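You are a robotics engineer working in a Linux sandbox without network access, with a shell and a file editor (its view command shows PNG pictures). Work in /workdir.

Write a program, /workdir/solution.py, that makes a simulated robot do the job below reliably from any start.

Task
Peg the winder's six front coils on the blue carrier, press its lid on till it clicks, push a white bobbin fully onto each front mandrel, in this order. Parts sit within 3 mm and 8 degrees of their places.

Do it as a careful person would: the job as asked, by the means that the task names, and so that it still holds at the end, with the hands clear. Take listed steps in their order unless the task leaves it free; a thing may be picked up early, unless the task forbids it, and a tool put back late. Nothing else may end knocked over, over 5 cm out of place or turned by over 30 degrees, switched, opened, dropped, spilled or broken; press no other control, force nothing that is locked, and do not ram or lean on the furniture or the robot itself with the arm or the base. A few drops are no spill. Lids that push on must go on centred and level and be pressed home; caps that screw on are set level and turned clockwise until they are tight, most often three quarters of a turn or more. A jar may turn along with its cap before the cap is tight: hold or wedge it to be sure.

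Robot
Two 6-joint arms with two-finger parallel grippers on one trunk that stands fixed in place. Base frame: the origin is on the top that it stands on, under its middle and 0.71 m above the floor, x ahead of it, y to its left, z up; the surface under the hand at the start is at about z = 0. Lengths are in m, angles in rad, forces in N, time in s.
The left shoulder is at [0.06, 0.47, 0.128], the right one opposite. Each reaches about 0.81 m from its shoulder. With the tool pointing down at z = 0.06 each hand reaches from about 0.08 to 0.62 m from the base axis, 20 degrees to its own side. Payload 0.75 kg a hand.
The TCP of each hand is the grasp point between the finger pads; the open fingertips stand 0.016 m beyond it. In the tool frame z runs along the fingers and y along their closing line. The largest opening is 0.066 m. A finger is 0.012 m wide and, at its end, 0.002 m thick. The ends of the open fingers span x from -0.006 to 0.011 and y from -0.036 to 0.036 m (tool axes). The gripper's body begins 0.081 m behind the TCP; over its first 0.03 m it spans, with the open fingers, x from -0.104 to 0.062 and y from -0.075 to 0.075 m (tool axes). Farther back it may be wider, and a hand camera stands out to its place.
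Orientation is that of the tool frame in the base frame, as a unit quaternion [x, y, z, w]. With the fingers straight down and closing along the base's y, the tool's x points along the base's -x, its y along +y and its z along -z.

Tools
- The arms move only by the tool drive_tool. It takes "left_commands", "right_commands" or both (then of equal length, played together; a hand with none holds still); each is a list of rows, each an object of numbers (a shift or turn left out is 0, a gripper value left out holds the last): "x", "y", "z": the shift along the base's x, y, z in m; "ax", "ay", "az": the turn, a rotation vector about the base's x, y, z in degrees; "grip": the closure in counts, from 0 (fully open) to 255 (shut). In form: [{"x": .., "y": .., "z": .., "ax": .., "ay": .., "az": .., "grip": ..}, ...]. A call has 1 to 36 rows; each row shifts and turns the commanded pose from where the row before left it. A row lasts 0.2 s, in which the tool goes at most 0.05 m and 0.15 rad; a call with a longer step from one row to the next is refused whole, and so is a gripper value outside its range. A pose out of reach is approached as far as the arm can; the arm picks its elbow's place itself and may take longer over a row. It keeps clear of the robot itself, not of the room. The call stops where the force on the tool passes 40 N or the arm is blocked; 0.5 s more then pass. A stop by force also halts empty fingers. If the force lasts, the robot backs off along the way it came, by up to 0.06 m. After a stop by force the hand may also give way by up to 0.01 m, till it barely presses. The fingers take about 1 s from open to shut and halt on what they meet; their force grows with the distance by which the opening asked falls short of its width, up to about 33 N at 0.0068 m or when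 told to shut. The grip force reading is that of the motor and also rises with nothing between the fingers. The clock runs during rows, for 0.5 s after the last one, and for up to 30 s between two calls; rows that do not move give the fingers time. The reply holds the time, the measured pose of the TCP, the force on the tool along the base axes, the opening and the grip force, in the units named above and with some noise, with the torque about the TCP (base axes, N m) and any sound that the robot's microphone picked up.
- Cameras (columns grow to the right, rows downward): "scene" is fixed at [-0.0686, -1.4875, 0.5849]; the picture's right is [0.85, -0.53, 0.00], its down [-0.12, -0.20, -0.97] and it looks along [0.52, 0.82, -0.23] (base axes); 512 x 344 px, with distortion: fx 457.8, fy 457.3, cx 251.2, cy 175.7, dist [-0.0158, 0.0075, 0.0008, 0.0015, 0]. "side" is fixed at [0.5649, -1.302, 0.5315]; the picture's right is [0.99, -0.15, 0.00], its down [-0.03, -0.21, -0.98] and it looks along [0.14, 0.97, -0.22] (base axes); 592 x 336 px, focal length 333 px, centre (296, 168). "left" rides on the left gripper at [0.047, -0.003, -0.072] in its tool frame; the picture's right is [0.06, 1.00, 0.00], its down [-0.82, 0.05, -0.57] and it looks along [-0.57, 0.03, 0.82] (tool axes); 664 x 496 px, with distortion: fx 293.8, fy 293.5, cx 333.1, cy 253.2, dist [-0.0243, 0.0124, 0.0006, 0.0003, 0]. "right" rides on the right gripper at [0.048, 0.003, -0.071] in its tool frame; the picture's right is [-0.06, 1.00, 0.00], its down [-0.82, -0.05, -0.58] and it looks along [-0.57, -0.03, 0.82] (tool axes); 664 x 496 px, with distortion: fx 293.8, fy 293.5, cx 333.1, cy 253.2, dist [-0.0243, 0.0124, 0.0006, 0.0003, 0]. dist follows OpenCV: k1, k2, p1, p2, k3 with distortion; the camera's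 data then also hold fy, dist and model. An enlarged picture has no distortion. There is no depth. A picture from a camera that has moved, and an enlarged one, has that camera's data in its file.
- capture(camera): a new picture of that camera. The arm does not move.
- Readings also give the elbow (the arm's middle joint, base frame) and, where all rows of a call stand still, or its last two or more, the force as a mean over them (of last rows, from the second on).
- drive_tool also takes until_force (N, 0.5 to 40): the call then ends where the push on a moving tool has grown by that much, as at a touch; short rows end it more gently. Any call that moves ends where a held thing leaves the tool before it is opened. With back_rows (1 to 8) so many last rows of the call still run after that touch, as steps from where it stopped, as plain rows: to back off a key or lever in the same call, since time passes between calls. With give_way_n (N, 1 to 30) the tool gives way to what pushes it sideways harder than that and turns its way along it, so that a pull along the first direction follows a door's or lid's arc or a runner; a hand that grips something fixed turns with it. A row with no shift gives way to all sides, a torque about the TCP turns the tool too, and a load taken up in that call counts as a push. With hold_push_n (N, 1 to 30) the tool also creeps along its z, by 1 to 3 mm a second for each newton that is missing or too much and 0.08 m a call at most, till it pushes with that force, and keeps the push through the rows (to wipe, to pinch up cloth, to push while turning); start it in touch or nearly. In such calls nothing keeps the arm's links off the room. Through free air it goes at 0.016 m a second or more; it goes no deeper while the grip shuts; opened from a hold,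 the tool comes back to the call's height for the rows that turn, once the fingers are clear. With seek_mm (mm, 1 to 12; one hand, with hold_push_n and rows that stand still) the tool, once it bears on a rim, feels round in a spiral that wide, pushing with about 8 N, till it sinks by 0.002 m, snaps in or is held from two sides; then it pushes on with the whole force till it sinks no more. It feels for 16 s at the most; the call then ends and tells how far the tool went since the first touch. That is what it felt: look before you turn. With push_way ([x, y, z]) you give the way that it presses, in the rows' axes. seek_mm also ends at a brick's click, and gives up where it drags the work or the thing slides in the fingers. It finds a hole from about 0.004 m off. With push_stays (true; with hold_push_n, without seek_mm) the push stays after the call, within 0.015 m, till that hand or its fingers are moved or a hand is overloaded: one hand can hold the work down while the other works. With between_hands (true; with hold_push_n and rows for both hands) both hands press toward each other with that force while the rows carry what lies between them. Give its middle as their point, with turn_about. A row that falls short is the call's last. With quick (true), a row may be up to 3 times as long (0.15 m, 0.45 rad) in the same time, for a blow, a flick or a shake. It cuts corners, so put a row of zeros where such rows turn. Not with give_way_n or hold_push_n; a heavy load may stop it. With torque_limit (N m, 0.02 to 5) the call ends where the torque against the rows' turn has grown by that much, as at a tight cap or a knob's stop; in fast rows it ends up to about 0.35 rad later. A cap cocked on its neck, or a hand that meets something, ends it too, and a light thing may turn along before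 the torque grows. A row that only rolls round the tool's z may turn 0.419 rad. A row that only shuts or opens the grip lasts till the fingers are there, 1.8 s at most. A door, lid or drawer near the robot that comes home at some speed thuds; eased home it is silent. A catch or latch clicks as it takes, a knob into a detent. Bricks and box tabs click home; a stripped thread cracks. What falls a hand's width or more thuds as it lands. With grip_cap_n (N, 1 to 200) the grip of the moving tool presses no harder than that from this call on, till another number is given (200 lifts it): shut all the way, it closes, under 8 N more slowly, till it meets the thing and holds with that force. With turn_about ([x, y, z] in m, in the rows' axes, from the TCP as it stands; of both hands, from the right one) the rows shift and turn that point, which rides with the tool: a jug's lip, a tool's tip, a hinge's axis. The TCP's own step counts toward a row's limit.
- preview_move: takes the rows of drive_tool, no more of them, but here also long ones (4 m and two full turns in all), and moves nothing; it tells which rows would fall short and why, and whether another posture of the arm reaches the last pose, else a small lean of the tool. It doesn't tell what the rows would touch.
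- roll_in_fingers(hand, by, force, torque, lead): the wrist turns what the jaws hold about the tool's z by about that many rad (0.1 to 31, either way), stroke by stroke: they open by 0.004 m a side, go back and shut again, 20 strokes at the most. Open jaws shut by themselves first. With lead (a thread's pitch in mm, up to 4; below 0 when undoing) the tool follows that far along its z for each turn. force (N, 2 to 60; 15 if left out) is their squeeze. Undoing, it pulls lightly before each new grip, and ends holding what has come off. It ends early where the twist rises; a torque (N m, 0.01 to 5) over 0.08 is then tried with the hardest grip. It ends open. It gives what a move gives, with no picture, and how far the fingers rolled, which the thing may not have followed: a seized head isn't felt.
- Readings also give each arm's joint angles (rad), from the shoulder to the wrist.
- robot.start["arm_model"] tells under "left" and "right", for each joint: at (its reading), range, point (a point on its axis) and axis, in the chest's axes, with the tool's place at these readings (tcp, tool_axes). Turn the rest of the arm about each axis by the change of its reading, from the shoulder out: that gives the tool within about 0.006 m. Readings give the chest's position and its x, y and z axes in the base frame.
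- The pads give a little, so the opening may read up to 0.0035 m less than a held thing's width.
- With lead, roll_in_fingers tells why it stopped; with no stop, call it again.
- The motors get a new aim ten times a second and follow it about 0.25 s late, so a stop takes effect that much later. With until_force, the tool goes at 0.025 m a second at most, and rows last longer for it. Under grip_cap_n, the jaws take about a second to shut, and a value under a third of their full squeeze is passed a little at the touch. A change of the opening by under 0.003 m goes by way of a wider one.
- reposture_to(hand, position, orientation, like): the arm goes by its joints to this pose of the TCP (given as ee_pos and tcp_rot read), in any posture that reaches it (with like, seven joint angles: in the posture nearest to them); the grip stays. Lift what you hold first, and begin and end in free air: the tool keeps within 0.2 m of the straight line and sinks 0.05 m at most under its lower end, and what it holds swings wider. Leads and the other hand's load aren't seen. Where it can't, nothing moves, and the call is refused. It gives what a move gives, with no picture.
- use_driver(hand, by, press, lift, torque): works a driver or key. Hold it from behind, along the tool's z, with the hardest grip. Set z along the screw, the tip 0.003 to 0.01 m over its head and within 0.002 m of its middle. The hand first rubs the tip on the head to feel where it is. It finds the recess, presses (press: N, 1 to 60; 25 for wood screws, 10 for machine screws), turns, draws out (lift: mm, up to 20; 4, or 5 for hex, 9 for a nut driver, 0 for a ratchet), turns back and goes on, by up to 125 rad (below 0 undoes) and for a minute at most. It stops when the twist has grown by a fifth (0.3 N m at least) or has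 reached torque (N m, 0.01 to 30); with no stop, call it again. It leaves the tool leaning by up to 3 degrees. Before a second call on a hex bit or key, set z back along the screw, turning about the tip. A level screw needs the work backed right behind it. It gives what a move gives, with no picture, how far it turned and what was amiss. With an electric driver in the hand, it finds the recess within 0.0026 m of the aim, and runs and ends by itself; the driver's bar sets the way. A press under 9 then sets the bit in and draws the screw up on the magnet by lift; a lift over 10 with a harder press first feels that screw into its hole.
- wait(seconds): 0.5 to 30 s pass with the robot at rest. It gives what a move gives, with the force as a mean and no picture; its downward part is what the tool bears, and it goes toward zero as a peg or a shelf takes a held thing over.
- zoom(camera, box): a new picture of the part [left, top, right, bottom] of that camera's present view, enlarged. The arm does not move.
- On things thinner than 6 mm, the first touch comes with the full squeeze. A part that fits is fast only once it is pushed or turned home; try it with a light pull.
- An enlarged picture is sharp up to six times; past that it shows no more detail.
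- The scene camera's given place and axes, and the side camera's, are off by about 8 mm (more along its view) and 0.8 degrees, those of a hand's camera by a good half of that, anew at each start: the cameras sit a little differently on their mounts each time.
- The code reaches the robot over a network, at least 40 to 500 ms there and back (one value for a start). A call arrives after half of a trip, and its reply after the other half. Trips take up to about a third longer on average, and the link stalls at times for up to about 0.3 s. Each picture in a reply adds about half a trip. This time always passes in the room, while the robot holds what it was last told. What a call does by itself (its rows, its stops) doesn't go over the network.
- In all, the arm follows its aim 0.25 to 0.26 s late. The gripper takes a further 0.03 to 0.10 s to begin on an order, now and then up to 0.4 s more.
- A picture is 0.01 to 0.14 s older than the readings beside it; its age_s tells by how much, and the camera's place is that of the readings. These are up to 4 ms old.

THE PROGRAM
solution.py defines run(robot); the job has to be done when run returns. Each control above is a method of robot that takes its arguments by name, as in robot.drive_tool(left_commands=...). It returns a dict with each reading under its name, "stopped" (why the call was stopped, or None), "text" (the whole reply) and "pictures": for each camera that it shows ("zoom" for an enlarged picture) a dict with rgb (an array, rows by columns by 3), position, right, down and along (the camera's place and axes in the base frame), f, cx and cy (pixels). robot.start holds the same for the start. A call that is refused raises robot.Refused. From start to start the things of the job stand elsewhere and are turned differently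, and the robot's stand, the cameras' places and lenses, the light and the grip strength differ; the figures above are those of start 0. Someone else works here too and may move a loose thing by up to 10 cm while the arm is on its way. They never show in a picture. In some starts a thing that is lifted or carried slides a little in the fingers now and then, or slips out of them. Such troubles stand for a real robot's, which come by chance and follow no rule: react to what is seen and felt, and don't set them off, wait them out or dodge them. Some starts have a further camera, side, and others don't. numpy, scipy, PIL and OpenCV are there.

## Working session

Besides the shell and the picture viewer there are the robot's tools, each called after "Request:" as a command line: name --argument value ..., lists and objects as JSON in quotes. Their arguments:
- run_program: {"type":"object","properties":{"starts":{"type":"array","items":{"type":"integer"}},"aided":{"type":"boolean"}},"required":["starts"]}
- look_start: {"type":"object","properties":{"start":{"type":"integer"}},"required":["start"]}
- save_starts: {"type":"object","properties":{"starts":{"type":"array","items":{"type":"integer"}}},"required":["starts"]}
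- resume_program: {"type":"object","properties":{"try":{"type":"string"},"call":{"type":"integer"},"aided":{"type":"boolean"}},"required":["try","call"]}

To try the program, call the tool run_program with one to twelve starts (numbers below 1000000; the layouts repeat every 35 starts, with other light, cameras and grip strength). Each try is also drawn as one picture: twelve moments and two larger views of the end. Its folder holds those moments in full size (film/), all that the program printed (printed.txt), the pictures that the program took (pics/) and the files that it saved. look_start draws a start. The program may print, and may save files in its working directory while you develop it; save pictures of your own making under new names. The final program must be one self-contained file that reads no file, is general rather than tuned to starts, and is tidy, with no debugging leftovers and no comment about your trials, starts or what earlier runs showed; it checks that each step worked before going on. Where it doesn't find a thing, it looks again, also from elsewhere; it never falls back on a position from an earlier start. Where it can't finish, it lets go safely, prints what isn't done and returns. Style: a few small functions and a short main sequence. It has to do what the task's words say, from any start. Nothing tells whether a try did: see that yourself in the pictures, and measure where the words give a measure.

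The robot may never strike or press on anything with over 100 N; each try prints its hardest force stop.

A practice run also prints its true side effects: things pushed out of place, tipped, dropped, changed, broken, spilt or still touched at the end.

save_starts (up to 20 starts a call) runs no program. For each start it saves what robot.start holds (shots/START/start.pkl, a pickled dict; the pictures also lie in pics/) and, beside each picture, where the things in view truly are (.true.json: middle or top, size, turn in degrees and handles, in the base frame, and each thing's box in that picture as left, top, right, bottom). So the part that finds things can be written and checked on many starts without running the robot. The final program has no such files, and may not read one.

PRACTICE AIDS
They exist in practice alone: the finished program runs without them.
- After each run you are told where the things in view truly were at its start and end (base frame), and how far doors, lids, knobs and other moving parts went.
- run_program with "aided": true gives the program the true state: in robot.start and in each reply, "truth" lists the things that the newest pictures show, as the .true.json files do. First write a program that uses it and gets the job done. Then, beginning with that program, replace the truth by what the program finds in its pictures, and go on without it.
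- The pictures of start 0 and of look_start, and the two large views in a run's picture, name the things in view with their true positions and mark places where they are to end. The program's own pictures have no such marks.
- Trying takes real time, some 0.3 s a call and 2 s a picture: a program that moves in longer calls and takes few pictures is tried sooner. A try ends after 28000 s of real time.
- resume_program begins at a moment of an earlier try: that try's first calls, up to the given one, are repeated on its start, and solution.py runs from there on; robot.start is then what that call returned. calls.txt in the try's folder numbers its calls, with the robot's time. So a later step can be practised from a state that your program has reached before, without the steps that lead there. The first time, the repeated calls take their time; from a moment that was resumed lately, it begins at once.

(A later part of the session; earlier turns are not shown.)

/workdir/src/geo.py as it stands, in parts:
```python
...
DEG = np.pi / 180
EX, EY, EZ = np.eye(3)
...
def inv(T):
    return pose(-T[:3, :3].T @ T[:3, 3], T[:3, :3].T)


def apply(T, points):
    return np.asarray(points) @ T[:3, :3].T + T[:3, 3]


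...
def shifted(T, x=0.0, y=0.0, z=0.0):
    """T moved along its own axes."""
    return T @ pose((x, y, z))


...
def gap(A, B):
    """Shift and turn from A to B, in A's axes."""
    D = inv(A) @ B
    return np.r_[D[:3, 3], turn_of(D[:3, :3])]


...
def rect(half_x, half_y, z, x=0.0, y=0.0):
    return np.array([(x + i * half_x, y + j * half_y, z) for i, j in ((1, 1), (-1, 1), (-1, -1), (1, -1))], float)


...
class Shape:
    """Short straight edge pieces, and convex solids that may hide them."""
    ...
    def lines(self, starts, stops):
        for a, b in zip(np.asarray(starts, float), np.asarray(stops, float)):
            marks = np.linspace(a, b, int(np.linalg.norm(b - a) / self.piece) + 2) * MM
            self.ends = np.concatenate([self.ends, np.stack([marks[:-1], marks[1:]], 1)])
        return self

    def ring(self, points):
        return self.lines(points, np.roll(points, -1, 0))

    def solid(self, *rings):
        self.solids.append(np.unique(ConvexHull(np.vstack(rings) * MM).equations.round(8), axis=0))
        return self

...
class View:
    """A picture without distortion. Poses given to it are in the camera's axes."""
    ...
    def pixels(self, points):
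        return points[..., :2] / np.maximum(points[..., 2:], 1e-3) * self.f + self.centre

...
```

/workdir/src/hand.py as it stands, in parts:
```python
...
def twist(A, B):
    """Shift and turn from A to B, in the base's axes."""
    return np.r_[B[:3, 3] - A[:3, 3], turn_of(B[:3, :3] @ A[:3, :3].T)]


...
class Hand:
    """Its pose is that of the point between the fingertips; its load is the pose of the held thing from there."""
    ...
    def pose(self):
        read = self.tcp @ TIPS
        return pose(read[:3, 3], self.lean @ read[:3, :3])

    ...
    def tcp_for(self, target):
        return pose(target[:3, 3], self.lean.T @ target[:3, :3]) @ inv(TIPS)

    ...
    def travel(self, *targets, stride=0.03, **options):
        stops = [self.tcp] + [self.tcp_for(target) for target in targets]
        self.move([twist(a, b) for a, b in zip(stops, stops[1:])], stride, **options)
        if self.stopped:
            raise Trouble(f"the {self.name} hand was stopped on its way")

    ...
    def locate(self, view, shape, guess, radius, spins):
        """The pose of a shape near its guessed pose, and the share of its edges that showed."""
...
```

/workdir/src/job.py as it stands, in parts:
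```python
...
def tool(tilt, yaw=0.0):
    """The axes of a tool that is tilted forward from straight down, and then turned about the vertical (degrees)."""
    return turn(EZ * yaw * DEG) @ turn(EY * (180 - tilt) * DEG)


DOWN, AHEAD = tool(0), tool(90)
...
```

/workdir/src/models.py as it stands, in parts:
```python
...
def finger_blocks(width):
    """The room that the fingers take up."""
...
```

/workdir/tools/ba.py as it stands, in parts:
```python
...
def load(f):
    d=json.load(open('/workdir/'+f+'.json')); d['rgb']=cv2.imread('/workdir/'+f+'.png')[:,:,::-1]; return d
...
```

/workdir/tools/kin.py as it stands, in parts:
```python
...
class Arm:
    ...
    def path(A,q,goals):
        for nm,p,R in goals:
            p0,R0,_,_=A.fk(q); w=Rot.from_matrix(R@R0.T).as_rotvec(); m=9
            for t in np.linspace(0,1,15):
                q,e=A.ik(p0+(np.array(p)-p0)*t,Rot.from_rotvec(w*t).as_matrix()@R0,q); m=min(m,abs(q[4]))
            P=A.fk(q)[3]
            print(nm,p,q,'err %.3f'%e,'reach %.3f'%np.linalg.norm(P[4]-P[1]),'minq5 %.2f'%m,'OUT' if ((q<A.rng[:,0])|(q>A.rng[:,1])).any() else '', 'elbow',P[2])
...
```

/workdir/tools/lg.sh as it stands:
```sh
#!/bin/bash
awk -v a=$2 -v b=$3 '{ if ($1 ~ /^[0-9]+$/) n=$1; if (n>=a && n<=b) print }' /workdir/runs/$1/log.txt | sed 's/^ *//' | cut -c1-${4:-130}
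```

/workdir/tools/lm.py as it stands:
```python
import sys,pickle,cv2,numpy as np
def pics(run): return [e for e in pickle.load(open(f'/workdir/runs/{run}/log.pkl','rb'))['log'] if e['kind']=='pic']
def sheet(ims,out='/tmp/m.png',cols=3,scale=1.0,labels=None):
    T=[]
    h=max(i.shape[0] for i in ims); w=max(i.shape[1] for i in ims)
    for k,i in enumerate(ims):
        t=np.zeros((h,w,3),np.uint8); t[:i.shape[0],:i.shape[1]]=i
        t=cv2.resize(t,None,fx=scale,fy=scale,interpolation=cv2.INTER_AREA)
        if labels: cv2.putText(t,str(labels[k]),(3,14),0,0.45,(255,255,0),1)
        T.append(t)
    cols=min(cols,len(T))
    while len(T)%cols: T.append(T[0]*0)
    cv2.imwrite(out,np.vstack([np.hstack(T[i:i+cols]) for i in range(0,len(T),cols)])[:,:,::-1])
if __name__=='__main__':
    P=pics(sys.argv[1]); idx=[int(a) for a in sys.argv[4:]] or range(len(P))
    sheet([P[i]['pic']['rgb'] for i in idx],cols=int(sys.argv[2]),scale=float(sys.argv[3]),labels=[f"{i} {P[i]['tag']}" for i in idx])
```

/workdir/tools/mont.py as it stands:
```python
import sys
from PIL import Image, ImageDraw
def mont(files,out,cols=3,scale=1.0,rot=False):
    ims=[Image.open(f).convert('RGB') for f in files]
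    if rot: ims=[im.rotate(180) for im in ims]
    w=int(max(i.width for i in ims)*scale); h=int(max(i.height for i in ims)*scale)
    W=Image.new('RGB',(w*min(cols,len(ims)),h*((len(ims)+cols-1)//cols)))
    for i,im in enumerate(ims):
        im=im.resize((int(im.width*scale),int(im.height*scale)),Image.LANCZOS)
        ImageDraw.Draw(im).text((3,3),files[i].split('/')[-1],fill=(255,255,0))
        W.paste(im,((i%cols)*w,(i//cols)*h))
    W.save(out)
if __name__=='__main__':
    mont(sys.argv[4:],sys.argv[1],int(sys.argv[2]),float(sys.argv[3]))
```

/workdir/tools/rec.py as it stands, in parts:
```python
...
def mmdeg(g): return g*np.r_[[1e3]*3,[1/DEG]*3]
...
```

View /tmp/m.png

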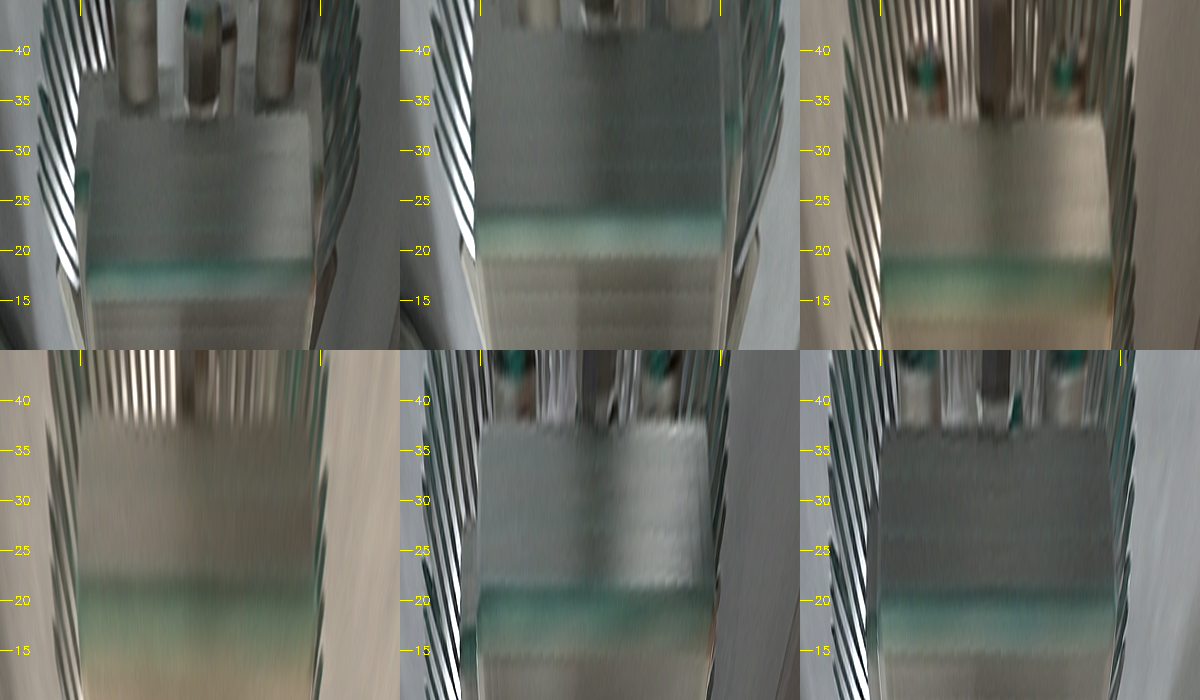

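```bash
cd /workdir; tools/lg.sh 022_start4 484 497 220; python3 - <<'E'
import json,glob,numpy as np
R=[]
for f in sorted(glob.glob('/workdir/shots/*/pics/000_side.true.json')+glob.glob('/workdir/shots/*/pics/000_scene.true.json')+glob.glob('/workdir/shots/*/pics/000_right.true.json')):
    d=json.load(open(f)); d=d['things'] if isinstance(d,dict) else d
    s=int(f.split('/')[3])
    for t in d:
        if t['name']=='white bobbin' and t['middle'][2]<0.05: R.append((s,*t['middle'][:2],t.get('turn_deg',t.get('turn'))))
R=sorted(set(R))
for s in sorted({r[0] for r in R}):
    B=np.array([r[1:3] for r in R if r[0]==s]); r=np.hypot(B[:,0]-.06,B[:,1]+.47)
    D=np.linalg.norm(B[:,None]-B[None],axis=2)+np.eye(len(B))
    print(s,len(B),'rmin %.3f'%r.min(),'x %.3f..%.3f'%(B[:,0].min(),B[:,0].max()),'pitch %.3f'%D.min(),[r[3] for r in R if r[0]==s][0],end=' | ' if s%2==0 else '\n')
E
```

```text
486 hover r t 612.9 [ 187.2 -393.1  167.4] F [ 0.1 -0.2  1.2] w 35.0 0.1  
sightings [(184, -347), (182, -302), (185, -390), (350, -326)] tray 0.304
look v102 coil sh 0.91 [ 1.4 -2.7 -1.3 -1.7 -0.5 -2.3] at [ 184.6 -392.7   26.3]
lean 0
> grab r bobbin call 488
489 grab r t 615.1 [ 185.5 -399.1   70.8] F [-0.7  0.2  1.4] w 35.0 0.1  
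look v103 coil sh 0.90 [-0.5 -0.4 -0.5  0.2  0.5  0.2] at [ 184.1 -396.9   26.8]
491 approach r t 616.9 [ 187.9 -396.2   46.9] F [ 0.  -0.7  0.9] w 35.0 0.0  
492 approach r t 618.1 [ 186.5 -397.9   49.3] F [0.2 0.8 1.7] w 35.0 0.2  
approach 2 calls, miss [ 0.3 -0.8 -1.5  0.  -0.3  0.2]
493 grab r t 619.8 [ 186.4 -398.3   48.5] F [-0.4  1.   1.3] w 35.0 0.1  ["right hand out of reach, approached as far as the arm can: row 5 (row 5: the arm would meet the robot's body; short by 0.003 m and 0.0 rad)"]
!! TROUBLE at 493 in grab : the fingers did not get round the bobbin | 
494  r t 620.8 [ 185.9 -398.4   47.7] F [0.1 1.2 0.8] w 43.8 0.1  
495  r t 622.6 [ 187.1 -396.9   87.5] F [ 0.  -1.3 -2. ] w 43.8 0.1  
> fit_bobbin r call 495
> take r bobbin call 495
> find r bobbin call 495
496 hover r t 623.9 [ 224.8 -389.5  163.5] F [ 1.1 -1.8 -1.3] w 43.8 0.1  
sightings [(219, -214), (338, -544)] tray 0.302
look v104 coil sh 0.10 [ -6.4 -14.3 -28.4   1.9   0.2  49.1] at [ 226.4 -229.3   53.4]
look v105 coil sh 0.08 [-0.1  1.1 17.  -0.7  1.4 -0.7] at [ 338.1 -542.9    8. ]Traceback (most recent call last):
  File "<stdin>", line 7, in <module>
KeyError: 'middle'
```

```bash
cd /workdir; ls shots/0/pics; head -c 700 shots/0/pics/000_side.true.json; echo; tools/lg.sh 022_start4 420 442 200 | grep -v "^look"
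```

```text
000_left.json
000_left.png
000_left.true.json
000_right.json
000_right.png
000_right.true.json
000_scene.json
000_scene.png
000_scene.true.json
000_side.json
000_side.png
000_side.true.json
{"time_s": 0.0, "things": [{"name": "blue coil carrier", "centre": [0.235, 0.048, 0.013], "size": [0.142, 0.09, 0.026], "yaw": -88.0, "tilt": 0, "foot_top_z": [0.0, 0.026], "box": [152, 218, 176, 235]}, {"name": "wound coil", "centre": [0.398, 0.074, 0.227], "size": [0.026, 0.024, 0.019], "yaw": -90.0, "tilt": 90, "foot_top_z": [0.215, 0.239]}, {"name": "wound coil", "centre": [0.398, -0.026, 0.227], "size": [0.026, 0.024, 0.019], "yaw": -90.0, "tilt": 90, "foot_top_z": [0.215, 0.239]}, {"name": "wound coil", "centre": [0.398, -0.126, 0.227], "size": [0.026, 0.024, 0.019], "yaw": -90.0, "tilt": 90, "foot_top_z": [0.215, 0.239]}, {"name": "wound coil", "centre": [0.398, -0.226, 0.227], "size"
420 let_go l t 543.6 [386.6  16.2 230.1] F [-0.8  3.   0.9] w 34.8 0.0  
421 let_go l t 545.2 [350.8  15.8 235.9] F [ 1.1 -4.5 -1.2] w 34.8 0.1  
423 face l t 546.6 [302.2  14.6 234.9] F [ 0.6 -4.6 -0.9] w 34.8 0.2  
424 rest l t 551.9 [235.9 373.3 326.1] F [-0.3 -1.5  2.3] w 34.8 0.1  
> fit_bobbin r call 424
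> take r bobbin call 424
> find r bobbin call 424
425 hover r t 553.7 [ 223.8 -391.5  165.2] F [-0.3  0.4  1.1] w 35.1 0.1  
sightings [(219, -214), (341, -545)] tray 0.304
429 hover r t 556.3 [ 163.3 -388.2  259.4] F [-0.5 -1.5 -1.6] w 35.1 0.0  
sightings [(102, -527), (111, -565), (180, -300), (184, -387), (183, -343), (222, -298)] tray 0.302
433 hover r t 559.0 [ 184.1 -397.6  164.6] F [0.  0.7 1.3] w 35.1 0.0  
sightings [(184, -347), (182, -302), (185, -390), (224, -300)] tray 0.304
lean 0
> grab r bobbin call 435
436 grab r t 561.1 [ 190.8 -395.2   70.1] F [-0.3  0.6  0.8] w 35.1 0.0  
438 approach r t 562.8 [ 186.3 -397.9   49.2] F [ 0.7 -0.1  1.2] w 35.1 0.1  
approach 1 calls, miss [ 0.2 -1.  -1.5  0.  -0.3 -0.5]
439 grab r t 563.6 [ 186.4 -397.8   48.7] F [ 0.2 -0.1  0. ] w 35.1 0.1  ["right hand out of reach, approached as far as the arm can: row 1 (row 1: the arm would meet the robot's body; short by 0.003 
!! TROUBLE at 439 in grab : the fingers did not get round the bobbin | 
440  r t 564.7 [ 185.7 -397.4   47.6] F [-0.9  0.  -1.1] w 44.1 0.0  
441  r t 566.6 [ 189.  -396.9   89.1] F [-0.6  0.4 -1.9] w 44.1 0.0  
> fit_bobbin r call 441
> take r bobbin call 441
> find r bobbin call 441
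442 hover r t 567.9 [ 222.7 -389.2  165.3] F [ 0.2 -1.5 -1.5] w 44.1 0.0  
sightings [(222, -302), (338, -544)] tray 0.304
```

```bash
cd /workdir; python3 - <<'E'
import json,glob,numpy as np
for s in range(35):
    d=json.load(open(f'/workdir/shots/{s}/pics/000_scene.true.json'))['things']
    for c in ('side','left','right'):
        try: d+=json.load(open(f'/workdir/shots/{s}/pics/000_{c}.true.json'))['things']
        except FileNotFoundError: pass
    B=np.array(sorted({(*t['centre'],t['yaw']) for t in d if t['name']=='white bobbin' and t['centre'][2]<0.05}))
    X=min(t['centre'][0] for t in d if t['name']=='wound coil')
    if len(B)==0: print(s,'none'); continue
    r=np.hypot(B[:,0]-.06,B[:,1]+.47)
    D=np.linalg.norm(B[:,None,:2]-B[None,:,:2],axis=2)+np.eye(len(B))
    print(s,len(B),'X',X,'rmin %.3f'%r.min(),'x %.3f..%.3f y %.3f..%.3f'%(B[:,0].min(),B[:,0].max(),B[:,1].min(),B[:,1].max()),'p %.3f'%D.min(),int(B[0,3]),end=' | ' if s%2==0 else '\n')
E
```

```text
0 2 X 0.398 rmin 0.204 x 0.259..0.260 y -0.425..-0.381 p 0.044 -91 | 1 2 X 0.398 rmin 0.184 x 0.209..0.232 y -0.400..-0.362 p 0.044 -58
2 2 X 0.448 rmin 0.237 x 0.284..0.295 y -0.393..-0.351 p 0.043 -105 | 3 2 X 0.448 rmin 0.253 x 0.294..0.302 y -0.374..-0.330 p 0.045 -101
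4 2 X 0.398 rmin 0.200 x 0.222..0.224 y -0.355..-0.311 p 0.044 -87 | 5 2 X 0.448 rmin 0.235 x 0.286..0.307 y -0.405..-0.367 p 0.043 -119
6 2 X 0.448 rmin 0.222 x 0.251..0.273 y -0.396..-0.357 p 0.045 -61 | 7 2 X 0.448 rmin 0.234 x 0.284..0.297 y -0.403..-0.361 p 0.044 -108
8 2 X 0.448 rmin 0.235 x 0.272..0.284 y -0.368..-0.326 p 0.044 -106 | 9 2 X 0.448 rmin 0.207 x 0.255..0.259 y -0.400..-0.356 p 0.044 -96
10 2 X 0.448 rmin 0.244 x 0.283..0.304 y -0.372..-0.333 p 0.044 -119 | 11 2 X 0.398 rmin 0.225 x 0.263..0.265 y -0.378..-0.334 p 0.044 -87
12 3 X 0.448 rmin 0.239 x 0.297..0.327 y -0.438..-0.356 p 0.044 -110 | 13 2 X 0.398 rmin 0.191 x 0.229..0.241 y -0.408..-0.365 p 0.045 -74
14 3 X 0.448 rmin 0.193 x 0.251..0.257 y -0.445..-0.358 p 0.043 -94 | 15 4 X 0.398 rmin 0.169 x 0.186..0.259 y -0.423..-0.342 p 0.042 -68
16 3 X 0.448 rmin 0.246 x 0.304..0.308 y -0.440..-0.352 p 0.044 -93 | 17 2 X 0.448 rmin 0.237 x 0.288..0.296 y -0.407..-0.364 p 0.044 -101
18 4 X 0.448 rmin 0.219 x 0.269..0.308 y -0.418..-0.320 p 0.043 -113 | 19 3 X 0.448 rmin 0.217 x 0.260..0.271 y -0.419..-0.318 p 0.044 -76
20 2 X 0.448 rmin 0.239 x 0.284..0.289 y -0.386..-0.342 p 0.044 -97 | 21 2 X 0.398 rmin 0.212 x 0.227..0.241 y -0.359..-0.318 p 0.043 -71
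22 3 X 0.448 rmin 0.262 x 0.288..0.315 y -0.408..-0.325 p 0.043 -72 | 23 4 X 0.448 rmin 0.249 x 0.266..0.311 y -0.416..-0.328 p 0.042 -88
24 3 X 0.448 rmin 0.245 x 0.279..0.301 y -0.425..-0.340 p 0.043 -75 | 25 2 X 0.448 rmin 0.254 x 0.268..0.290 y -0.363..-0.325 p 0.044 -60
26 2 X 0.448 rmin 0.256 x 0.302..0.308 y -0.385..-0.342 p 0.043 -99 | 27 2 X 0.448 rmin 0.243 x 0.278..0.289 y -0.362..-0.319 p 0.044 -105
28 2 X 0.398 rmin 0.183 x 0.220..0.236 y -0.421..-0.380 p 0.044 -69 | 29 2 X 0.448 rmin 0.215 x 0.266..0.285 y -0.407..-0.367 p 0.044 -115
30 3 X 0.448 rmin 0.230 x 0.278..0.287 y -0.430..-0.343 p 0.043 -84 | 31 2 X 0.398 rmin 0.184 x 0.221..0.235 y -0.413..-0.371 p 0.044 -72
32 2 X 0.448 rmin 0.223 x 0.262..0.265 y -0.375..-0.332 p 0.043 -93 | 33 2 X 0.448 rmin 0.249 x 0.283..0.286 y -0.365..-0.321 p 0.044 -87
34 2 X 0.398 rmin 0.217 x 0.242..0.259 y -0.383..-0.343 p 0.043 -67 | 
```

```bash
cd /workdir; cp solution.py /tmp/solution_dev.py; cat > solution.py <<'E'
import sys; sys.path.insert(0,'/workdir/tools')
from rec import *
import job as J
from job import *
def run(robot):
    h=Hand(robot,'right')
    h.travel(pose([0.25,-0.39,0.15],DOWN))
    def short(T):
        s=twist(h.tcp,h.tcp_for(T))
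        r=robot.preview_move(right_commands=[dict(zip(("x","y","z","ax","ay","az"),map(float,np.r_[s[:3],s[3:]/DEG])))])
        return r
    r=short(pose([0.186,-0.398,0.014],DOWN)); print({k:v for k,v in r.items() if k!='pictures'})
    r=short(pose([0.26,-0.398,0.014],DOWN)); print({k:v for k,v in r.items() if k!='pictures'})
    good=r['text']
    for tilt in (0,-10,-20):
        out=[]
        for d in (15,35,55):
            for yaw in (-30,0,30):
                lo,hi=0.08,0.24
                for _ in range(5):
                    m=(lo+hi)/2
                    t=short(pose([0.06+m*np.cos(d*DEG),-0.47+m*np.sin(d*DEG),0.012],J.tool(tilt,yaw)))['text']
                    if 'short' in t and 'short' not in good or 'robot' in t: lo=m
                    else: hi=m
                out.append(int(hi*1e3))
        print(tilt,out)
E
```

```text
(no output)
```

Request:
run_program --starts '[4]' --aided true

```text
start 4: the program ran to its end; ended at 21 s after 138 calls; force stops 0; side effects: none; picture: runs/023_start4/film.png
truly, at the start (base frame, m): blue coil carrier middle [0.266, 0.086, 0.013], turned -90.0 degrees; wound coil middle [0.398, 0.124, 0.227], turned -90.0 degrees; wound coil middle [0.398, 0.024, 0.227], turned -90.0 degrees; wound coil middle [0.398, -0.076, 0.227], turned -90.0 degrees; wound coil middle [0.398, -0.176, 0.227], turned -90.0 degrees; wound coil middle [0.398, -0.276, 0.227], turned -90.0 degrees; wound coil middle [0.398, -0.376, 0.227], turned -90.0 degrees; clear carrier lid middle [0.21, -0.075, 0.024], turned -90.0 degrees; wound coil middle [0.635, 0.124, 0.297], turned -90.0 degrees; wound coil middle [0.635, 0.024, 0.297], turned -90.0 degrees; wound coil middle [0.635, -0.076, 0.297], turned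 -90.0 degrees; wound coil middle [0.635, -0.176, 0.297], turned -90.0 degrees; wound coil middle [0.635, -0.276, 0.297], turned -90.0 degrees; wound coil middle [0.635, -0.376, 0.297], turned -90.0 degrees; white bobbin middle [0.222, -0.311, 0.019], turned -87.0 degrees; white bobbin middle [0.224, -0.355, 0.019], turned -87.0 degrees
truly, at the end (base frame, m): blue coil carrier middle [0.266, 0.086, 0.013], turned -90.0 degrees; wound coil middle [0.398, 0.024, 0.227], turned -90.0 degrees; wound coil middle [0.398, -0.076, 0.227], turned -90.0 degrees; wound coil middle [0.398, -0.176, 0.227], turned -90.0 degrees; wound coil middle [0.398, -0.276, 0.227], turned -90.0 degrees; wound coil middle [0.398, -0.376, 0.227], turned -90.0 degrees; clear carrier lid middle [0.21, -0.075, 0.024], turned -90.0 degrees; wound coil middle [0.635, 0.124, 0.297], turned -90.0 degrees; wound coil middle [0.635, 0.024, 0.297], turned -90.0 degrees; wound coil middle [0.635, -0.076, 0.297], turned -90.0 degrees; wound coil middle [0.635, -0.176, 0.297], turned -90.0 degrees; wound coil middle [0.635, -0.276, 0.297], turned -90.0 degrees; wound coil middle [0.635, -0.376, 0.297], turned -90.0 degrees; white bobbin middle [0.222, -0.311, 0.019], turned -87.0 degrees; white bobbin middle [0.224, -0.355, 0.019], turned -87.0 degrees; white bobbin middle [0.227, -0.399, 0.019], turned -87.0 degrees
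is in reach': '', 'truth': [{'name': 'blue coil carrier', 'centre': [0.266, 0.086, 0.013], 'size': [0.142, 0.09, 0.026], 'yaw': -90.0, 'tilt': 0, 'foot_top_z': [0.0, 0.026]}, {'name': 'wound coil', 'centre': [0.398, 0.124, 0.227], 'size': [0.026, 0.024, 0.019], 'yaw': -90.0, 'tilt': 90, 'foot_top_z': [0.215, 0.239]}, {'name': 'wound coil', 'centre': [0.398, 0.024, 0.227], 'size': [0.026, 0.024, 0.019], 'yaw': -90.0, 'tilt': 90, 'foot_top_z': [0.215, 0.239]}, {'name': 'wound coil', 'centre': [0.398, -0.076, 0.227], 'size': [0.026, 0.024, 0.019], 'yaw': -90.0, 'tilt': 90, 'foot_top_z': [0.215, 0.239]}, {'name': 'wound coil', 'centre': [0.398, -0.176, 0.227], 'size': [0.026, 0.024, 0.019], 'yaw': -90.0, 'tilt': 90, 'foot_top_z': [0.215, 0.239]}, {'name': 'wound coil', 'centre': [0.398, -0.276, 0.227], 'size': [0.026, 0.024, 0.019], 'yaw': -90.0, 'tilt': 90, 'foot_top_z': [0.215, 0.239]}, {'name': 'wound coil', 'centre': [0.398, -0.376, 0.227], 'size': [0.026, 0.024, 0.019], 'yaw': -90.0, 'tilt': 90, 'foot_top_z': [0.215, 0.239]}, {'name': 'clear carrier lid', 'centre': [0.21, -0.075, 0.024], 'size': [0.138, 0.086, 0.047], 'yaw': -90.0, 'tilt': 0, 'foot_top_z': [0.0, 0.047]}, {'name': 'wound coil', 'centre': [0.635, 0.124, 0.297], 'size': [0.026, 0.024, 0.019], 'yaw': -90.0, 'tilt': 90, 'foot_top_z': [0.285, 0.309]}, {'name': 'wound coil', 'centre': [0.635, 0.024, 0.297], 'size': [0.026, 0.024, 0.019], 'yaw': -90.0, 'tilt': 90, 'foot_top_z': [0.285, 0.309]}, {'name': 'wound coil', 'centre': [0.635, -0.076, 0.297], 'size': [0.026, 0.024, 0.019], 'yaw': -90.0, 'tilt': 90, 'foot_top_z': [0.285, 0.309]}, {'name': 'wound coil', 'centre': [0.635, -0.176, 0.297], 'size': [0.026, 0.024, 0.019], 'yaw': -90.0, 'tilt': 90, 'foot_top_z': [0.285, 0.309]}, {'name': 'wound coil', 'centre':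 [0.635, -0.276, 0.297], 'size': [0.026, 0.024, 0.019], 'yaw': -90.0, 'tilt': 90, 'foot_top_z': [0.285, 0.309]}, {'name': 'wound coil', 'centre': [0.635, -0.376, 0.297], 'size': [0.026, 0.024, 0.019], 'yaw': -90.0, 'tilt': 90, 'foot_top_z': [0.285, 0.309]}, {'name': 'white bobbin', 'centre': [0.222, -0.311, 0.019], 'size': [0.026, 0.024, 0.019], 'yaw': -87.0, 'tilt': 0, 'foot_top_z': [0.009, 0.028]}, {'name': 'white bobbin', 'centre': [0.224, -0.355, 0.019], 'size': [0.026, 0.024, 0.019], 'yaw': -87.0, 'tilt': 0, 'foot_top_z': [0.009, 0.028]}]}
0 [164, 145, 150, 185, 164, 140, 175, 180, 160]
-10 [160, 135, 135, 180, 155, 125, 175, 175, 150]
-20 [150, 120, 125, 169, 140, 114, 175, 164, 135]
```

```bash
cd /workdir; cut -c1-900 runs/023_start4/printed.txt | head -3; cp /tmp/solution_dev.py solution.py
```

```text
{'stopped': None, 'text': "right hand would fall short: row 1 (row 1: the arm would meet the robot's body; short by 0.013 m and 0.0 rad; no clear posture reaches the last pose from here; it does with the tool turned by [-0.192, 0.192, 0.0] rad about the base axes)", 'right hand would fall short': "row 1 (row 1: the arm would meet the robot's body; short by 0.013 m and 0.0 rad; no clear posture reaches the last pose from here; it does with the tool turned by [-0.192, 0.192, 0.0] rad about the base axes)", 'truth': [{'name': 'blue coil carrier', 'centre': [0.266, 0.086, 0.013], 'size': [0.142, 0.09, 0.026], 'yaw': -90.0, 'tilt': 0, 'foot_top_z': [0.0, 0.026]}, {'name': 'wound coil', 'centre': [0.398, 0.124, 0.227], 'size': [0.026, 0.024, 0.019], 'yaw': -90.0, 'tilt': 90, 'foot_top_z': [0.215, 0.239]}, {'name': 'wound coil', 'centre': [0.398, 0.024, 0.227], 'size': [0.026, 0.024, 0.019], 'y
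{'stopped': None, 'text': 'every row is in reach', 'every row is in reach': '', 'truth': [{'name': 'blue coil carrier', 'centre': [0.266, 0.086, 0.013], 'size': [0.142, 0.09, 0.026], 'yaw': -90.0, 'tilt': 0, 'foot_top_z': [0.0, 0.026]}, {'name': 'wound coil', 'centre': [0.398, 0.124, 0.227], 'size': [0.026, 0.024, 0.019], 'yaw': -90.0, 'tilt': 90, 'foot_top_z': [0.215, 0.239]}, {'name': 'wound coil', 'centre': [0.398, 0.024, 0.227], 'size': [0.026, 0.024, 0.019], 'yaw': -90.0, 'tilt': 90, 'foot_top_z': [0.215, 0.239]}, {'name': 'wound coil', 'centre': [0.398, -0.076, 0.227], 'size': [0.026, 0.024, 0.019], 'yaw': -90.0, 'tilt': 90, 'foot_top_z': [0.215, 0.239]}, {'name': 'wound coil', 'centre': [0.398, -0.176, 0.227], 'size': [0.026, 0.024, 0.019], 'yaw': -90.0, 'tilt': 90, 'foot_top_z': [0.215, 0.239]}, {'name': 'wound coil', 'centre': [0.398, -0.276, 0.227], 'size': [0.026, 0.024, 0.019
0 [164, 145, 150, 185, 164, 140, 175, 180, 160]
```

```bash
cd /workdir; cat > /tmp/mand.py <<'E'
import sys,pickle,glob; sys.path[:0]=['/workdir/src','/workdir/tools']
from job import *
from rec import draw,mmdeg
from lm import sheet
def cases(pats):
    out=[]
    for d in sorted(sum([glob.glob('/workdir/runs/%s*'%a) for a in pats],[])):
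        L=[e for e in pickle.load(open(d+'/log.pkl','rb'))['log'] if 'kind_' in e]
        for i,e in enumerate(L):
            if e['kind_']=='mandrel' and L[i-1]['kind_']!='mandrel' and i+2<len(L):
                after=L[i+2] if L[i+2]['tag']=='mount_bobbin' and L[i+2]['kind_']=='coil' else None
                out.append((d[14:],e,L[i+1],after))
    return out
def view(e):
    v=View(e['pic']); v.blockers=[(finger_blocks(e['width']),inv(e['eye'])),(PART,inv(e['eye'])@e['load'])]; return v
def onplane(e,T,x):
    seen=shifted(T,z=0.01)[:3,3]; eye=e['camera'][:3,3]
    return eye+(seen-eye)*(x+0.01-eye[0])/(seen-eye)[0]-EX*0.01
if __name__=='__main__':
  for d,a,b,c in cases(['021','022']):
    st=a['guess'][:3,3]
    print(d,a['hand'][0],'1st',(onplane(a,a['found'],st[0])-st)[1:]*1e3,'2nd',(onplane(b,b['found'],st[0])-st)[1:]*1e3,'after',None if c is None else (c['found'][:3,3]-st)*1e3, 'rot',mmdeg(gap(a['guess'],a['found']))[3:])
E
python3 /tmp/mand.py
```

```text
022_start0 l 1st [0.9 0.9] 2nd [0.1 0.6] after [ 1.2 -0.2 -0.4] rot [-1.5  0.4 -0.5]
022_start0 l 1st [0.6 0.8] 2nd [0.3 0.6] after [ 0.5 -0.5 -0.3] rot [-0.2  0.2 -0.1]
022_start0 r 1st [-0.2  0.3] 2nd [-0.   0.1] after [ 1.  -0.1  0.1] rot [-0.7  0.9  0.1]
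022_start0 r 1st [-0.3  0.1] 2nd [ 0.2 -0.2] after [ 1.6 -0.2 -0.1] rot [ 0.9 -1.   0.1]
022_start0 r 1st [-0.7 -0.4] 2nd [-0.2 -2.1] after None rot [-0.4  0.1 -0.1]
022_start4 l 1st [-0.2  0.8] 2nd [-0.1  0.4] after [ 0.3 -0.3 -0.3] rot [-0.1  1.6 -0.3]
022_start4 l 1st [-0.3  1.2] 2nd [-0.1  0.5] after [ 0.5 -0.2 -0.2] rot [-0.2 -2.6 -0.1]
022_start4 r 1st [1.1 0.5] 2nd [0.7 0.6] after [1.3 0.1 0.1] rot [-0.3  1.3 -0. ]
022_start5 l 1st [ 1.4 -0.2] 2nd [ 1.6 -0.4] after [ 0.7  0.8 -0.8] rot [0.4 1.9 0. ]
022_start5 l 1st [0.8 0.3] 2nd [0.7 0.1] after [ 1.1  0.3 -0.3] rot [ 0.2  2.2 -0. ]
022_start5 r 1st [0.1 0.9] 2nd [-0.   0.6] after [ 0.8 -0.3  0.1] rot [-1.2 -1.3 -0.1]
022_start5 r 1st [-0.7  1. ] 2nd [-0.4  0.5] after [ 0.3 -0.5 -0.2] rot [-0.9 -0.7 -0.2]
022_start5 r 1st [0.5 1. ] 2nd [-0.2  0.7] after [1.5 0.1 0.3] rot [-1.8  1.  -0.4]
022_start5 r 1st [-0.   1.3] 2nd [-0.2  0.2] after [ 0.3 -0.7 -0. ] rot [-2.2  0.9 -0.3]
```

```bash
cd /workdir; cat > /tmp/a.py <<'E'
import sys; sys.path.insert(0,'/tmp')
from mand import *
C=[c for c in cases(['022']) if c[3] is not None]
ims=[]
s=0.08
for zp in (19.3,4,1.5):
  acc=0
  for d,a,b,c in C:
    st=a['guess'].copy(); st[1:3,3]=(st[1:3,3]+c['found'][1:3,3])/2
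    v=View(a['pic']); T=inv(a['camera'])@st
    yy,xx=np.meshgrid(np.arange(-16,16,s),np.arange(16,-16,-s))
    px=v.pixels(apply(T,np.stack([xx,yy,np.full_like(yy,zp)],-1)*MM)).astype(np.float32)
    im=cv2.remap(v.tone,px,None,cv2.INTER_CUBIC)
    g=np.hypot(np.linalg.norm(cv2.Sobel(im,cv2.CV_32F,1,0,ksize=5),axis=2),np.linalg.norm(cv2.Sobel(im,cv2.CV_32F,0,1,ksize=5),axis=2))
    acc=acc+g/(g+15)
  im=np.repeat((np.clip(acc/len(C)*1.3,0,1)*255).astype(np.uint8)[...,None],3,2).copy()
  for k in range(-14,15,2):
    r=int((16-k)/s); cv2.line(im,(0,r),(8,r),(255,255,0),1); cv2.putText(im,str(k),(10,r+4),0,0.35,(255,255,0))
    c=int((k+16)/s); cv2.line(im,(c,0),(c,8),(255,255,0),1)
  ims.append(im)
  if zp==19.3:
    A=acc/len(C); 
    from scipy.signal import find_peaks
    for nm,p,ax in (('y',A[100:300].mean(0),np.arange(-16,16,s)),('x',A[:,100:300].mean(1),np.arange(16,-16,-s))):
        k,_=find_peaks(p,prominence=0.03); print(nm,[(round(ax[i],1),round(float(p[i]),2)) for i in k])
sheet(ims,cols=3)
E
python3 /tmp/a.py
```

```text
y [(np.float64(-13.4), 0.64), (np.float64(-12.9), 0.65), (np.float64(-12.6), 0.65), (np.float64(-11.8), 0.7), (np.float64(-10.9), 0.5), (np.float64(-9.9), 0.35), (np.float64(-6.6), 0.35), (np.float64(-6.0), 0.35), (np.float64(-5.0), 0.44), (np.float64(-3.4), 0.5), (np.float64(-1.8), 0.46), (np.float64(-0.7), 0.51), (np.float64(0.0), 0.52), (np.float64(0.8), 0.48), (np.float64(1.6), 0.5), (np.float64(4.3), 0.51), (np.float64(6.1), 0.47), (np.float64(12.7), 0.63), (np.float64(13.4), 0.64), (np.float64(14.5), 0.63)]
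x [(np.float64(13.8), 0.73), (np.float64(11.2), 0.62), (np.float64(5.0), 0.47), (np.float64(2.8), 0.51), (np.float64(1.1), 0.54), (np.float64(-7.4), 0.52), (np.float64(-9.1), 0.42), (np.float64(-9.9), 0.34), (np.float64(-11.9), 0.8), (np.float64(-12.5), 0.77), (np.float64(-13.1), 0.74)]
```

View /tmp/m.png

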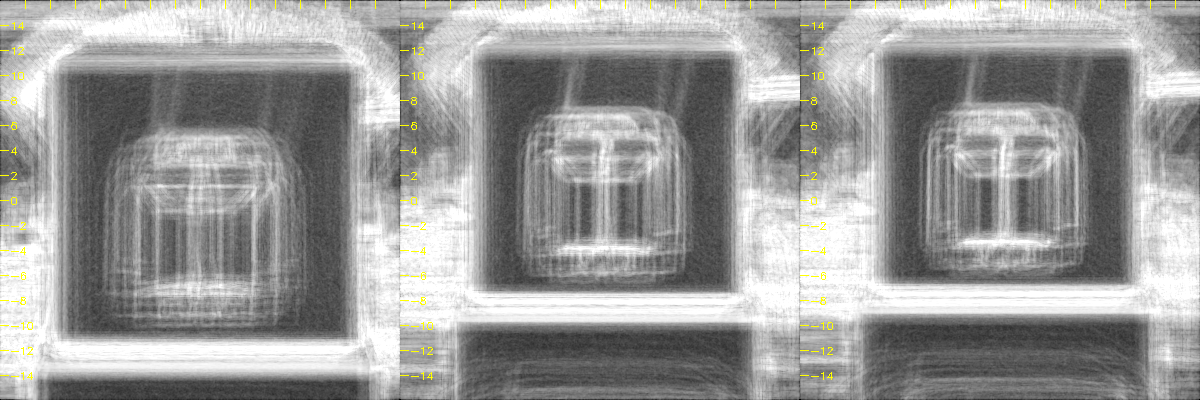

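```bash
cd /workdir; cat > /tmp/a.py <<'E'
import sys; sys.path.insert(0,'/tmp')
from mand import *
C=cases(['022'])
def model(hx,x0,hy,tz,under=False):
    tip, neck, foot = rect(2.65, 2.65, tz), rect(3.93, 3.93, tz+2.5), rect(3.93, 3.93, 19)
    S=Shape(2.5).ring(rect(hx, hy, 19.3, x0)).ring(tip).ring(neck).lines(neck, foot).solid(tip, neck, foot)
    if under: S.lines([(12.5,-12,33)],[(12.5,12,33)])
    return S
class Hn: pass
for par in [(11.7,.3,12,4),(12.2,0,12.5,1),(12,-.3,12.5,1),(12,-.3,12.5,0),(12,-.3,12.5,2),(12.4,0,12.4,1),(12,0,12,1),(11.8,-.2,12,1),(11.8,-.2,11.8,1),(12,-.3,12.5,1,1)]:
    S=model(*par); R=[]
    for d,a,b,c in C:
      for e in (a,b):
        h=Hn(); h.camera=e['camera']
        st=a['guess']
        T,sh=Hand.locate(h,view(e),S,st,0.004,(0,))
        ref=st[:3,3].copy()
        if c is not None: ref[1:]=(ref[1:]+c['found'][1:3,3])/2
        R.append(np.r_[(onplane(e,T,st[0,3])-ref)[1:]*1e3,(T[0,3]-st[0,3])*1e3,sh*100])
    R=np.array(R)
    print(par,'1st',R[::2].mean(0),R[::2].std(0),'min sh %d'%R[::2,3].min(),'| 2nd',R[1::2].mean(0),R[1::2].std(0),np.abs(R[:,:2]).max().round(1))
E
python3 /tmp/a.py
```

```text
(11.7, 0.3, 12, 4) 1st [ 0.3  0.6 -2.3 76.6] [0.5 0.5 1.7 2.8] min sh 70 | 2nd [ 0.2  0.5 -3.5 75.5] [0.3 0.3 1.3 3.5] 1.3
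(12.2, 0, 12.5, 1) 1st [ 0.3 -0.3 -0.3 70.1] [0.6 1.3 1.7 9.6] min sh 47 | 2nd [ 0.3 -0.5  0.2 67.3] [0.5 0.7 2.6 4.8] 3.6
(12, -0.3, 12.5, 1) 1st [ 0.3 -0.   0.7 74.1] [0.6 0.5 1.2 6.2] min sh 65 | 2nd [ 0.2 -0.5 -0.1 69.3] [0.4 0.7 2.  6.3] 2.8
(12, -0.3, 12.5, 0) 1st [ 0.2 -0.3  1.2 72. ] [0.5 0.5 1.  3.9] min sh 65 | 2nd [ 0.2 -0.5  1.  70.1] [0.3 0.3 1.4 4.4] 1.2
(12, -0.3, 12.5, 2) 1st [ 0.3 -0.  -0.1 76.6] [0.6 1.2 1.4 7.3] min sh 55 | 2nd [ 0.2 -0.  -1.  69.5] [0.4 0.3 2.3 6.2] 4.1
(12.4, 0, 12.4, 1) 1st [ 0.2 -0.3 -0.5 71.9] [0.5 1.  0.8 8.1] min sh 58 | 2nd [ 0.2 -0.6 -1.1 71.3] [0.3 0.7 0.7 7.2] 2.8
(12, 0, 12, 1) 1st [ 0.3 -0.1 -1.2 73.4] [0.5 0.6 1.7 6.9] min sh 58 | 2nd [ 0.2 -0.3 -2.2 70.5] [0.3 0.3 2.8 5.4] 2.1
(11.8, -0.2, 12, 1) 1st [ 0.3 -0.  -0.6 78.8] [0.5 0.4 1.5 6.7] min sh 67 | 2nd [ 0.2 -0.2 -1.6 73.7] [0.3 0.3 1.6 5.2] 1.2
(11.8, -0.2, 11.8, 1) 1st [ 0.3  0.  -0.3 75. ] [0.5 0.4 1.3 4.9] min sh 67 | 2nd [ 0.2 -0.1 -1.6 73.9] [0.3 0.3 2.  3.8] 1.0
(12, -0.3, 12.5, 1, 1) 1st [ 0.3 -0.3  1.2 65.5] [0.5 1.  1.1 8.9] min sh 43 | 2nd [ 0.2 -0.2  0.3 66.4] [0.3 0.2 2.1 5.5] 3.0
```

```bash
cd /workdir; for s in 0 4 5; do awk '/> close_lid/{f=1} /> hand_over/{f=0} f' runs/022_start$s/log.txt | sed 's/^ *//' | grep -v -E "approach r|^>|sightings|lean|hover|grab|lift" | cut -c1-120 | tail -22; echo; done
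```

```text
load [ 2.5 -0.  -8.7 -0.2 -1.5 -0.1]
look v054 carrier sh 0.68 [-3.4 -2.1  0.   0.5 -3.1  0.3] at [204.1   8.3  30. ]
237 close_lid r t 353.1 [205.    9.8  75.7] F [0.3 0.2 0.8] w 43.0 33.4  
look v055 lid sh 0.89 [-0.7 -0.4 -0.3 -0.7 -0.1 -0.3] at [200.3   9.2  68.8]
load [ 1.8 -0.4 -9.  -0.9 -1.6 -0.5]
look v056 carrier sh 0.65 [ 0.2  0.3 -0.3  0.1 -0.   0.1] at [200.5   9.1  30.1]
approach 6 calls, miss [-1.4  1.3 -1.1 -0.1  0.2 -0.1]
246 close_lid r t 364.6 [206.2  10.4  60.6] F [1.2 1.  2.3] w 43.0 32.4  
247 slide r t 365.5 [206.2  10.4  60.1] F [0.5 1.2 4.3] w 43.0 33.3  
248 slide r t 367.3 [206.9  10.2  57.8] F [ 1.4  3.2 16.3] w 43.0 33.1  ['heard: snap']
249 slide r t 368.3 [206.9  10.2  57.8] F [ 1.2  4.1 17.9] w 43.0 32.7  
250 slide r t 369.3 [206.8  10.2  57.8] F [ 0.9  2.1 20.4] w 43.0 32.5  
251 slide r t 370.2 [206.8  10.2  57.8] F [-0.6  1.7 22.2] w 43.0 33.1  
252 slide r t 371.2 [206.8  10.3  57.7] F [ 0.1  0.5 24.9] w 43.0 32.6  
253 slide r t 372.2 [206.9  10.4  57.7] F [ 0.2 -0.6 26.9] w 43.0 32.7  
254 slide r t 374.0 [206.9  10.4  57.8] F [-0.9 -0.4  3.3] w 43.0 33.0  
slide -> 0.0029
255 close_lid r t 376.1 [205.3  59.8  58.4] F [-1.3 -8.4 -0.8] w 43.0 32.3  
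256 let_go r t 378.2 [205.3  59.7  58.5] F [-1.2 -4.7 -0.7] w 52.9 0.1  
257 let_go r t 380.1 [208.3  63.4 100.4] F [-2.1 -6.4 -1.6] w 52.9 0.2  
look v057 lid sh 0.93 [ 0.9 -0.3  2.  -2.3 -1.  -0.1] at [199.7  58.8  49.6]
look v058 carrier sh 0.63 [ 0.8 -0.4 -3.8  1.7  0.1  0.1] at [199.1  59.1  31.4]

look v058 carrier sh 0.73 [-3.9  0.2  3.1 -1.  -2.6  1.3] at [206.3  16.6  26.9]
284 close_lid r t 369.6 [206.7  13.6  72.5] F [ 2.9  5.5 -1.7] w 43.0 32.5  
look v059 lid sh 0.92 [-0.3 -0.  -0.7 -0.2  0.   0. ] at [203.6  13.3  67.6]
load [  0.3  -0.5 -11.1  -1.1   1.1   0.2]
look v060 carrier sh 0.62 [ 0.1 -1.1  0.1 -0.3  0.3  0.1] at [203.2  14.4  26.8]
approach 2 calls, miss [ 0.   0.3 -0.4 -0.2 -0.1 -0.1]
289 close_lid r t 374.5 [206.5  14.2  56.6] F [-0.3  0.1  1.9] w 43.0 32.6  
290 slide r t 375.4 [206.4  14.2  56.3] F [-0.1 -0.3  3. ] w 43.0 32.8  
291 slide r t 377.0 [208.1  14.   51.9] F [-0.1  0.1 13.8] w 43.0 33.2  
292 slide r t 377.9 [208.7  14.2  51.1] F [ 0.  -1.4 15.4] w 43.1 33.1  ['heard: snap']
293 slide r t 378.7 [208.7  14.2  51. ] F [ 0.4 -1.7 15.9] w 43.1 33.3  
294 slide r t 379.5 [208.8  14.2  51. ] F [-1.9 -2.3 18.5] w 43.1 33.0  
295 slide r t 380.4 [208.8  14.2  51. ] F [ 0.3 -1.9 21.4] w 43.1 33.1  
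296 slide r t 381.2 [208.8  14.3  51. ] F [-0.7 -2.7 23.2] w 43.1 33.2  
297 slide r t 382.0 [208.9  14.4  51. ] F [-1.5 -3.  26.1] w 43.1 32.7  
298 slide r t 383.7 [208.8  14.4  51.1] F [-0.4 -0.8  3.6] w 43.1 32.5  
slide -> 0.0056
299 close_lid r t 385.7 [208.4  62.8  50.9] F [-0.3 -6.7  0.7] w 43.1 32.6  
300 let_go r t 386.7 [208.3  63.2  50.8] F [-0.6 -5.8  0. ] w 53.0 0.0  
301 let_go r t 388.6 [208.5  68.4  91.5] F [-1.1 -2.2 -1.6] w 53.0 0.1  
look v061 lid sh 0.91 [ 1.   3.3 -0.9  0.8  1.6  0.3] at [204.4  65.8  46.9]
look v062 carrier sh 0.67 [ 0.6 -0.  -1.8 -0.4 -1.8 -0.3] at [203.2  65.7  26.8]

look v061 carrier sh 0.75 [-3.  -0.8  1.7  0.  -2.9  4.3] at [194.   10.9  28.3]
289 close_lid r t 354.4 [196.3   9.3  71.6] F [ 1.8  5.5 -1.4] w 43.1 23.8  
look v062 lid sh 0.89 [ 0.4 -0.5  0.4 -0.4  0.  -0. ] at [190.6   8.9  68. ]
load [  3.4  -0.7 -12.3  -1.3  -1.2  -0.4]
look v063 carrier sh 0.67 [ 0.3 -0.8 -0.5 -0.7 -0.2 -0.2] at [190.4  10.3  28.9]
approach 5 calls, miss [-0.  -0.5 -0.4  0.  -0.  -0.1]
297 close_lid r t 362.2 [195.4  10.   56.2] F [0.9 0.1 1.6] w 43.1 23.9  
298 slide r t 363.0 [195.1  10.1  55.4] F [2.7 0.7 5.4] w 43.1 23.6  
299 slide r t 364.6 [195.6  10.   54.5] F [ 2.2 -1.1 16.4] w 43.1 24.0  
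300 slide r t 365.3 [195.9   9.6  53. ] F [ 0.4 -1.3 18.9] w 43.2 23.7  ['heard: snap']
301 slide r t 366.1 [195.9   9.7  53. ] F [ 0.5 -1.1 20.2] w 43.2 24.0  
302 slide r t 366.8 [195.9   9.7  53. ] F [ 0.1 -2.4 23.7] w 43.2 23.6  
303 slide r t 367.6 [195.9   9.7  52.9] F [ 0.6 -0.6 25.1] w 43.2 24.6  
304 slide r t 368.4 [195.9   9.8  52.9] F [ 0.1 -3.6 25.6] w 43.2 23.9  
305 slide r t 369.1 [195.9   9.9  52.9] F [ 0.1 -5.2 28.6] w 43.2 24.6  
306 slide r t 370.7 [195.8  10.   53.4] F [-1.2 -4.2  2.4] w 43.2 23.8  
slide -> 0.0033
307 close_lid r t 372.6 [196.8  60.8  52.9] F [-0.8 -7.7  0.9] w 43.2 23.9  
308 let_go r t 373.6 [196.3  61.5  53.1] F [-1.1 -7.3  0.6] w 53.3 0.0  
309 let_go r t 375.4 [196.5  65.   89.3] F [-0.3  0.8 -2.2] w 53.4 0.1  
look v064 lid sh 0.91 [-0.2  4.5 -0.7 -0.4  2.4  0.2] at [191.7  65.1  50. ]
look v065 carrier sh 0.67 [ 0.1  0.  -0.9  0.2 -2.  -0.2] at [190.7  65.3  28.9]
```

```bash
cd /workdir; python3 tools/mont.py /tmp/m.png 3 0.6 runs/022_start5/v001.jpg runs/022_start5/v015.jpg runs/022_start5/v035.jpg runs/022_start0/v020.jpg runs/022_start4/v038.jpg runs/022_start4/v102.jpg
```

```text
(no output)
```

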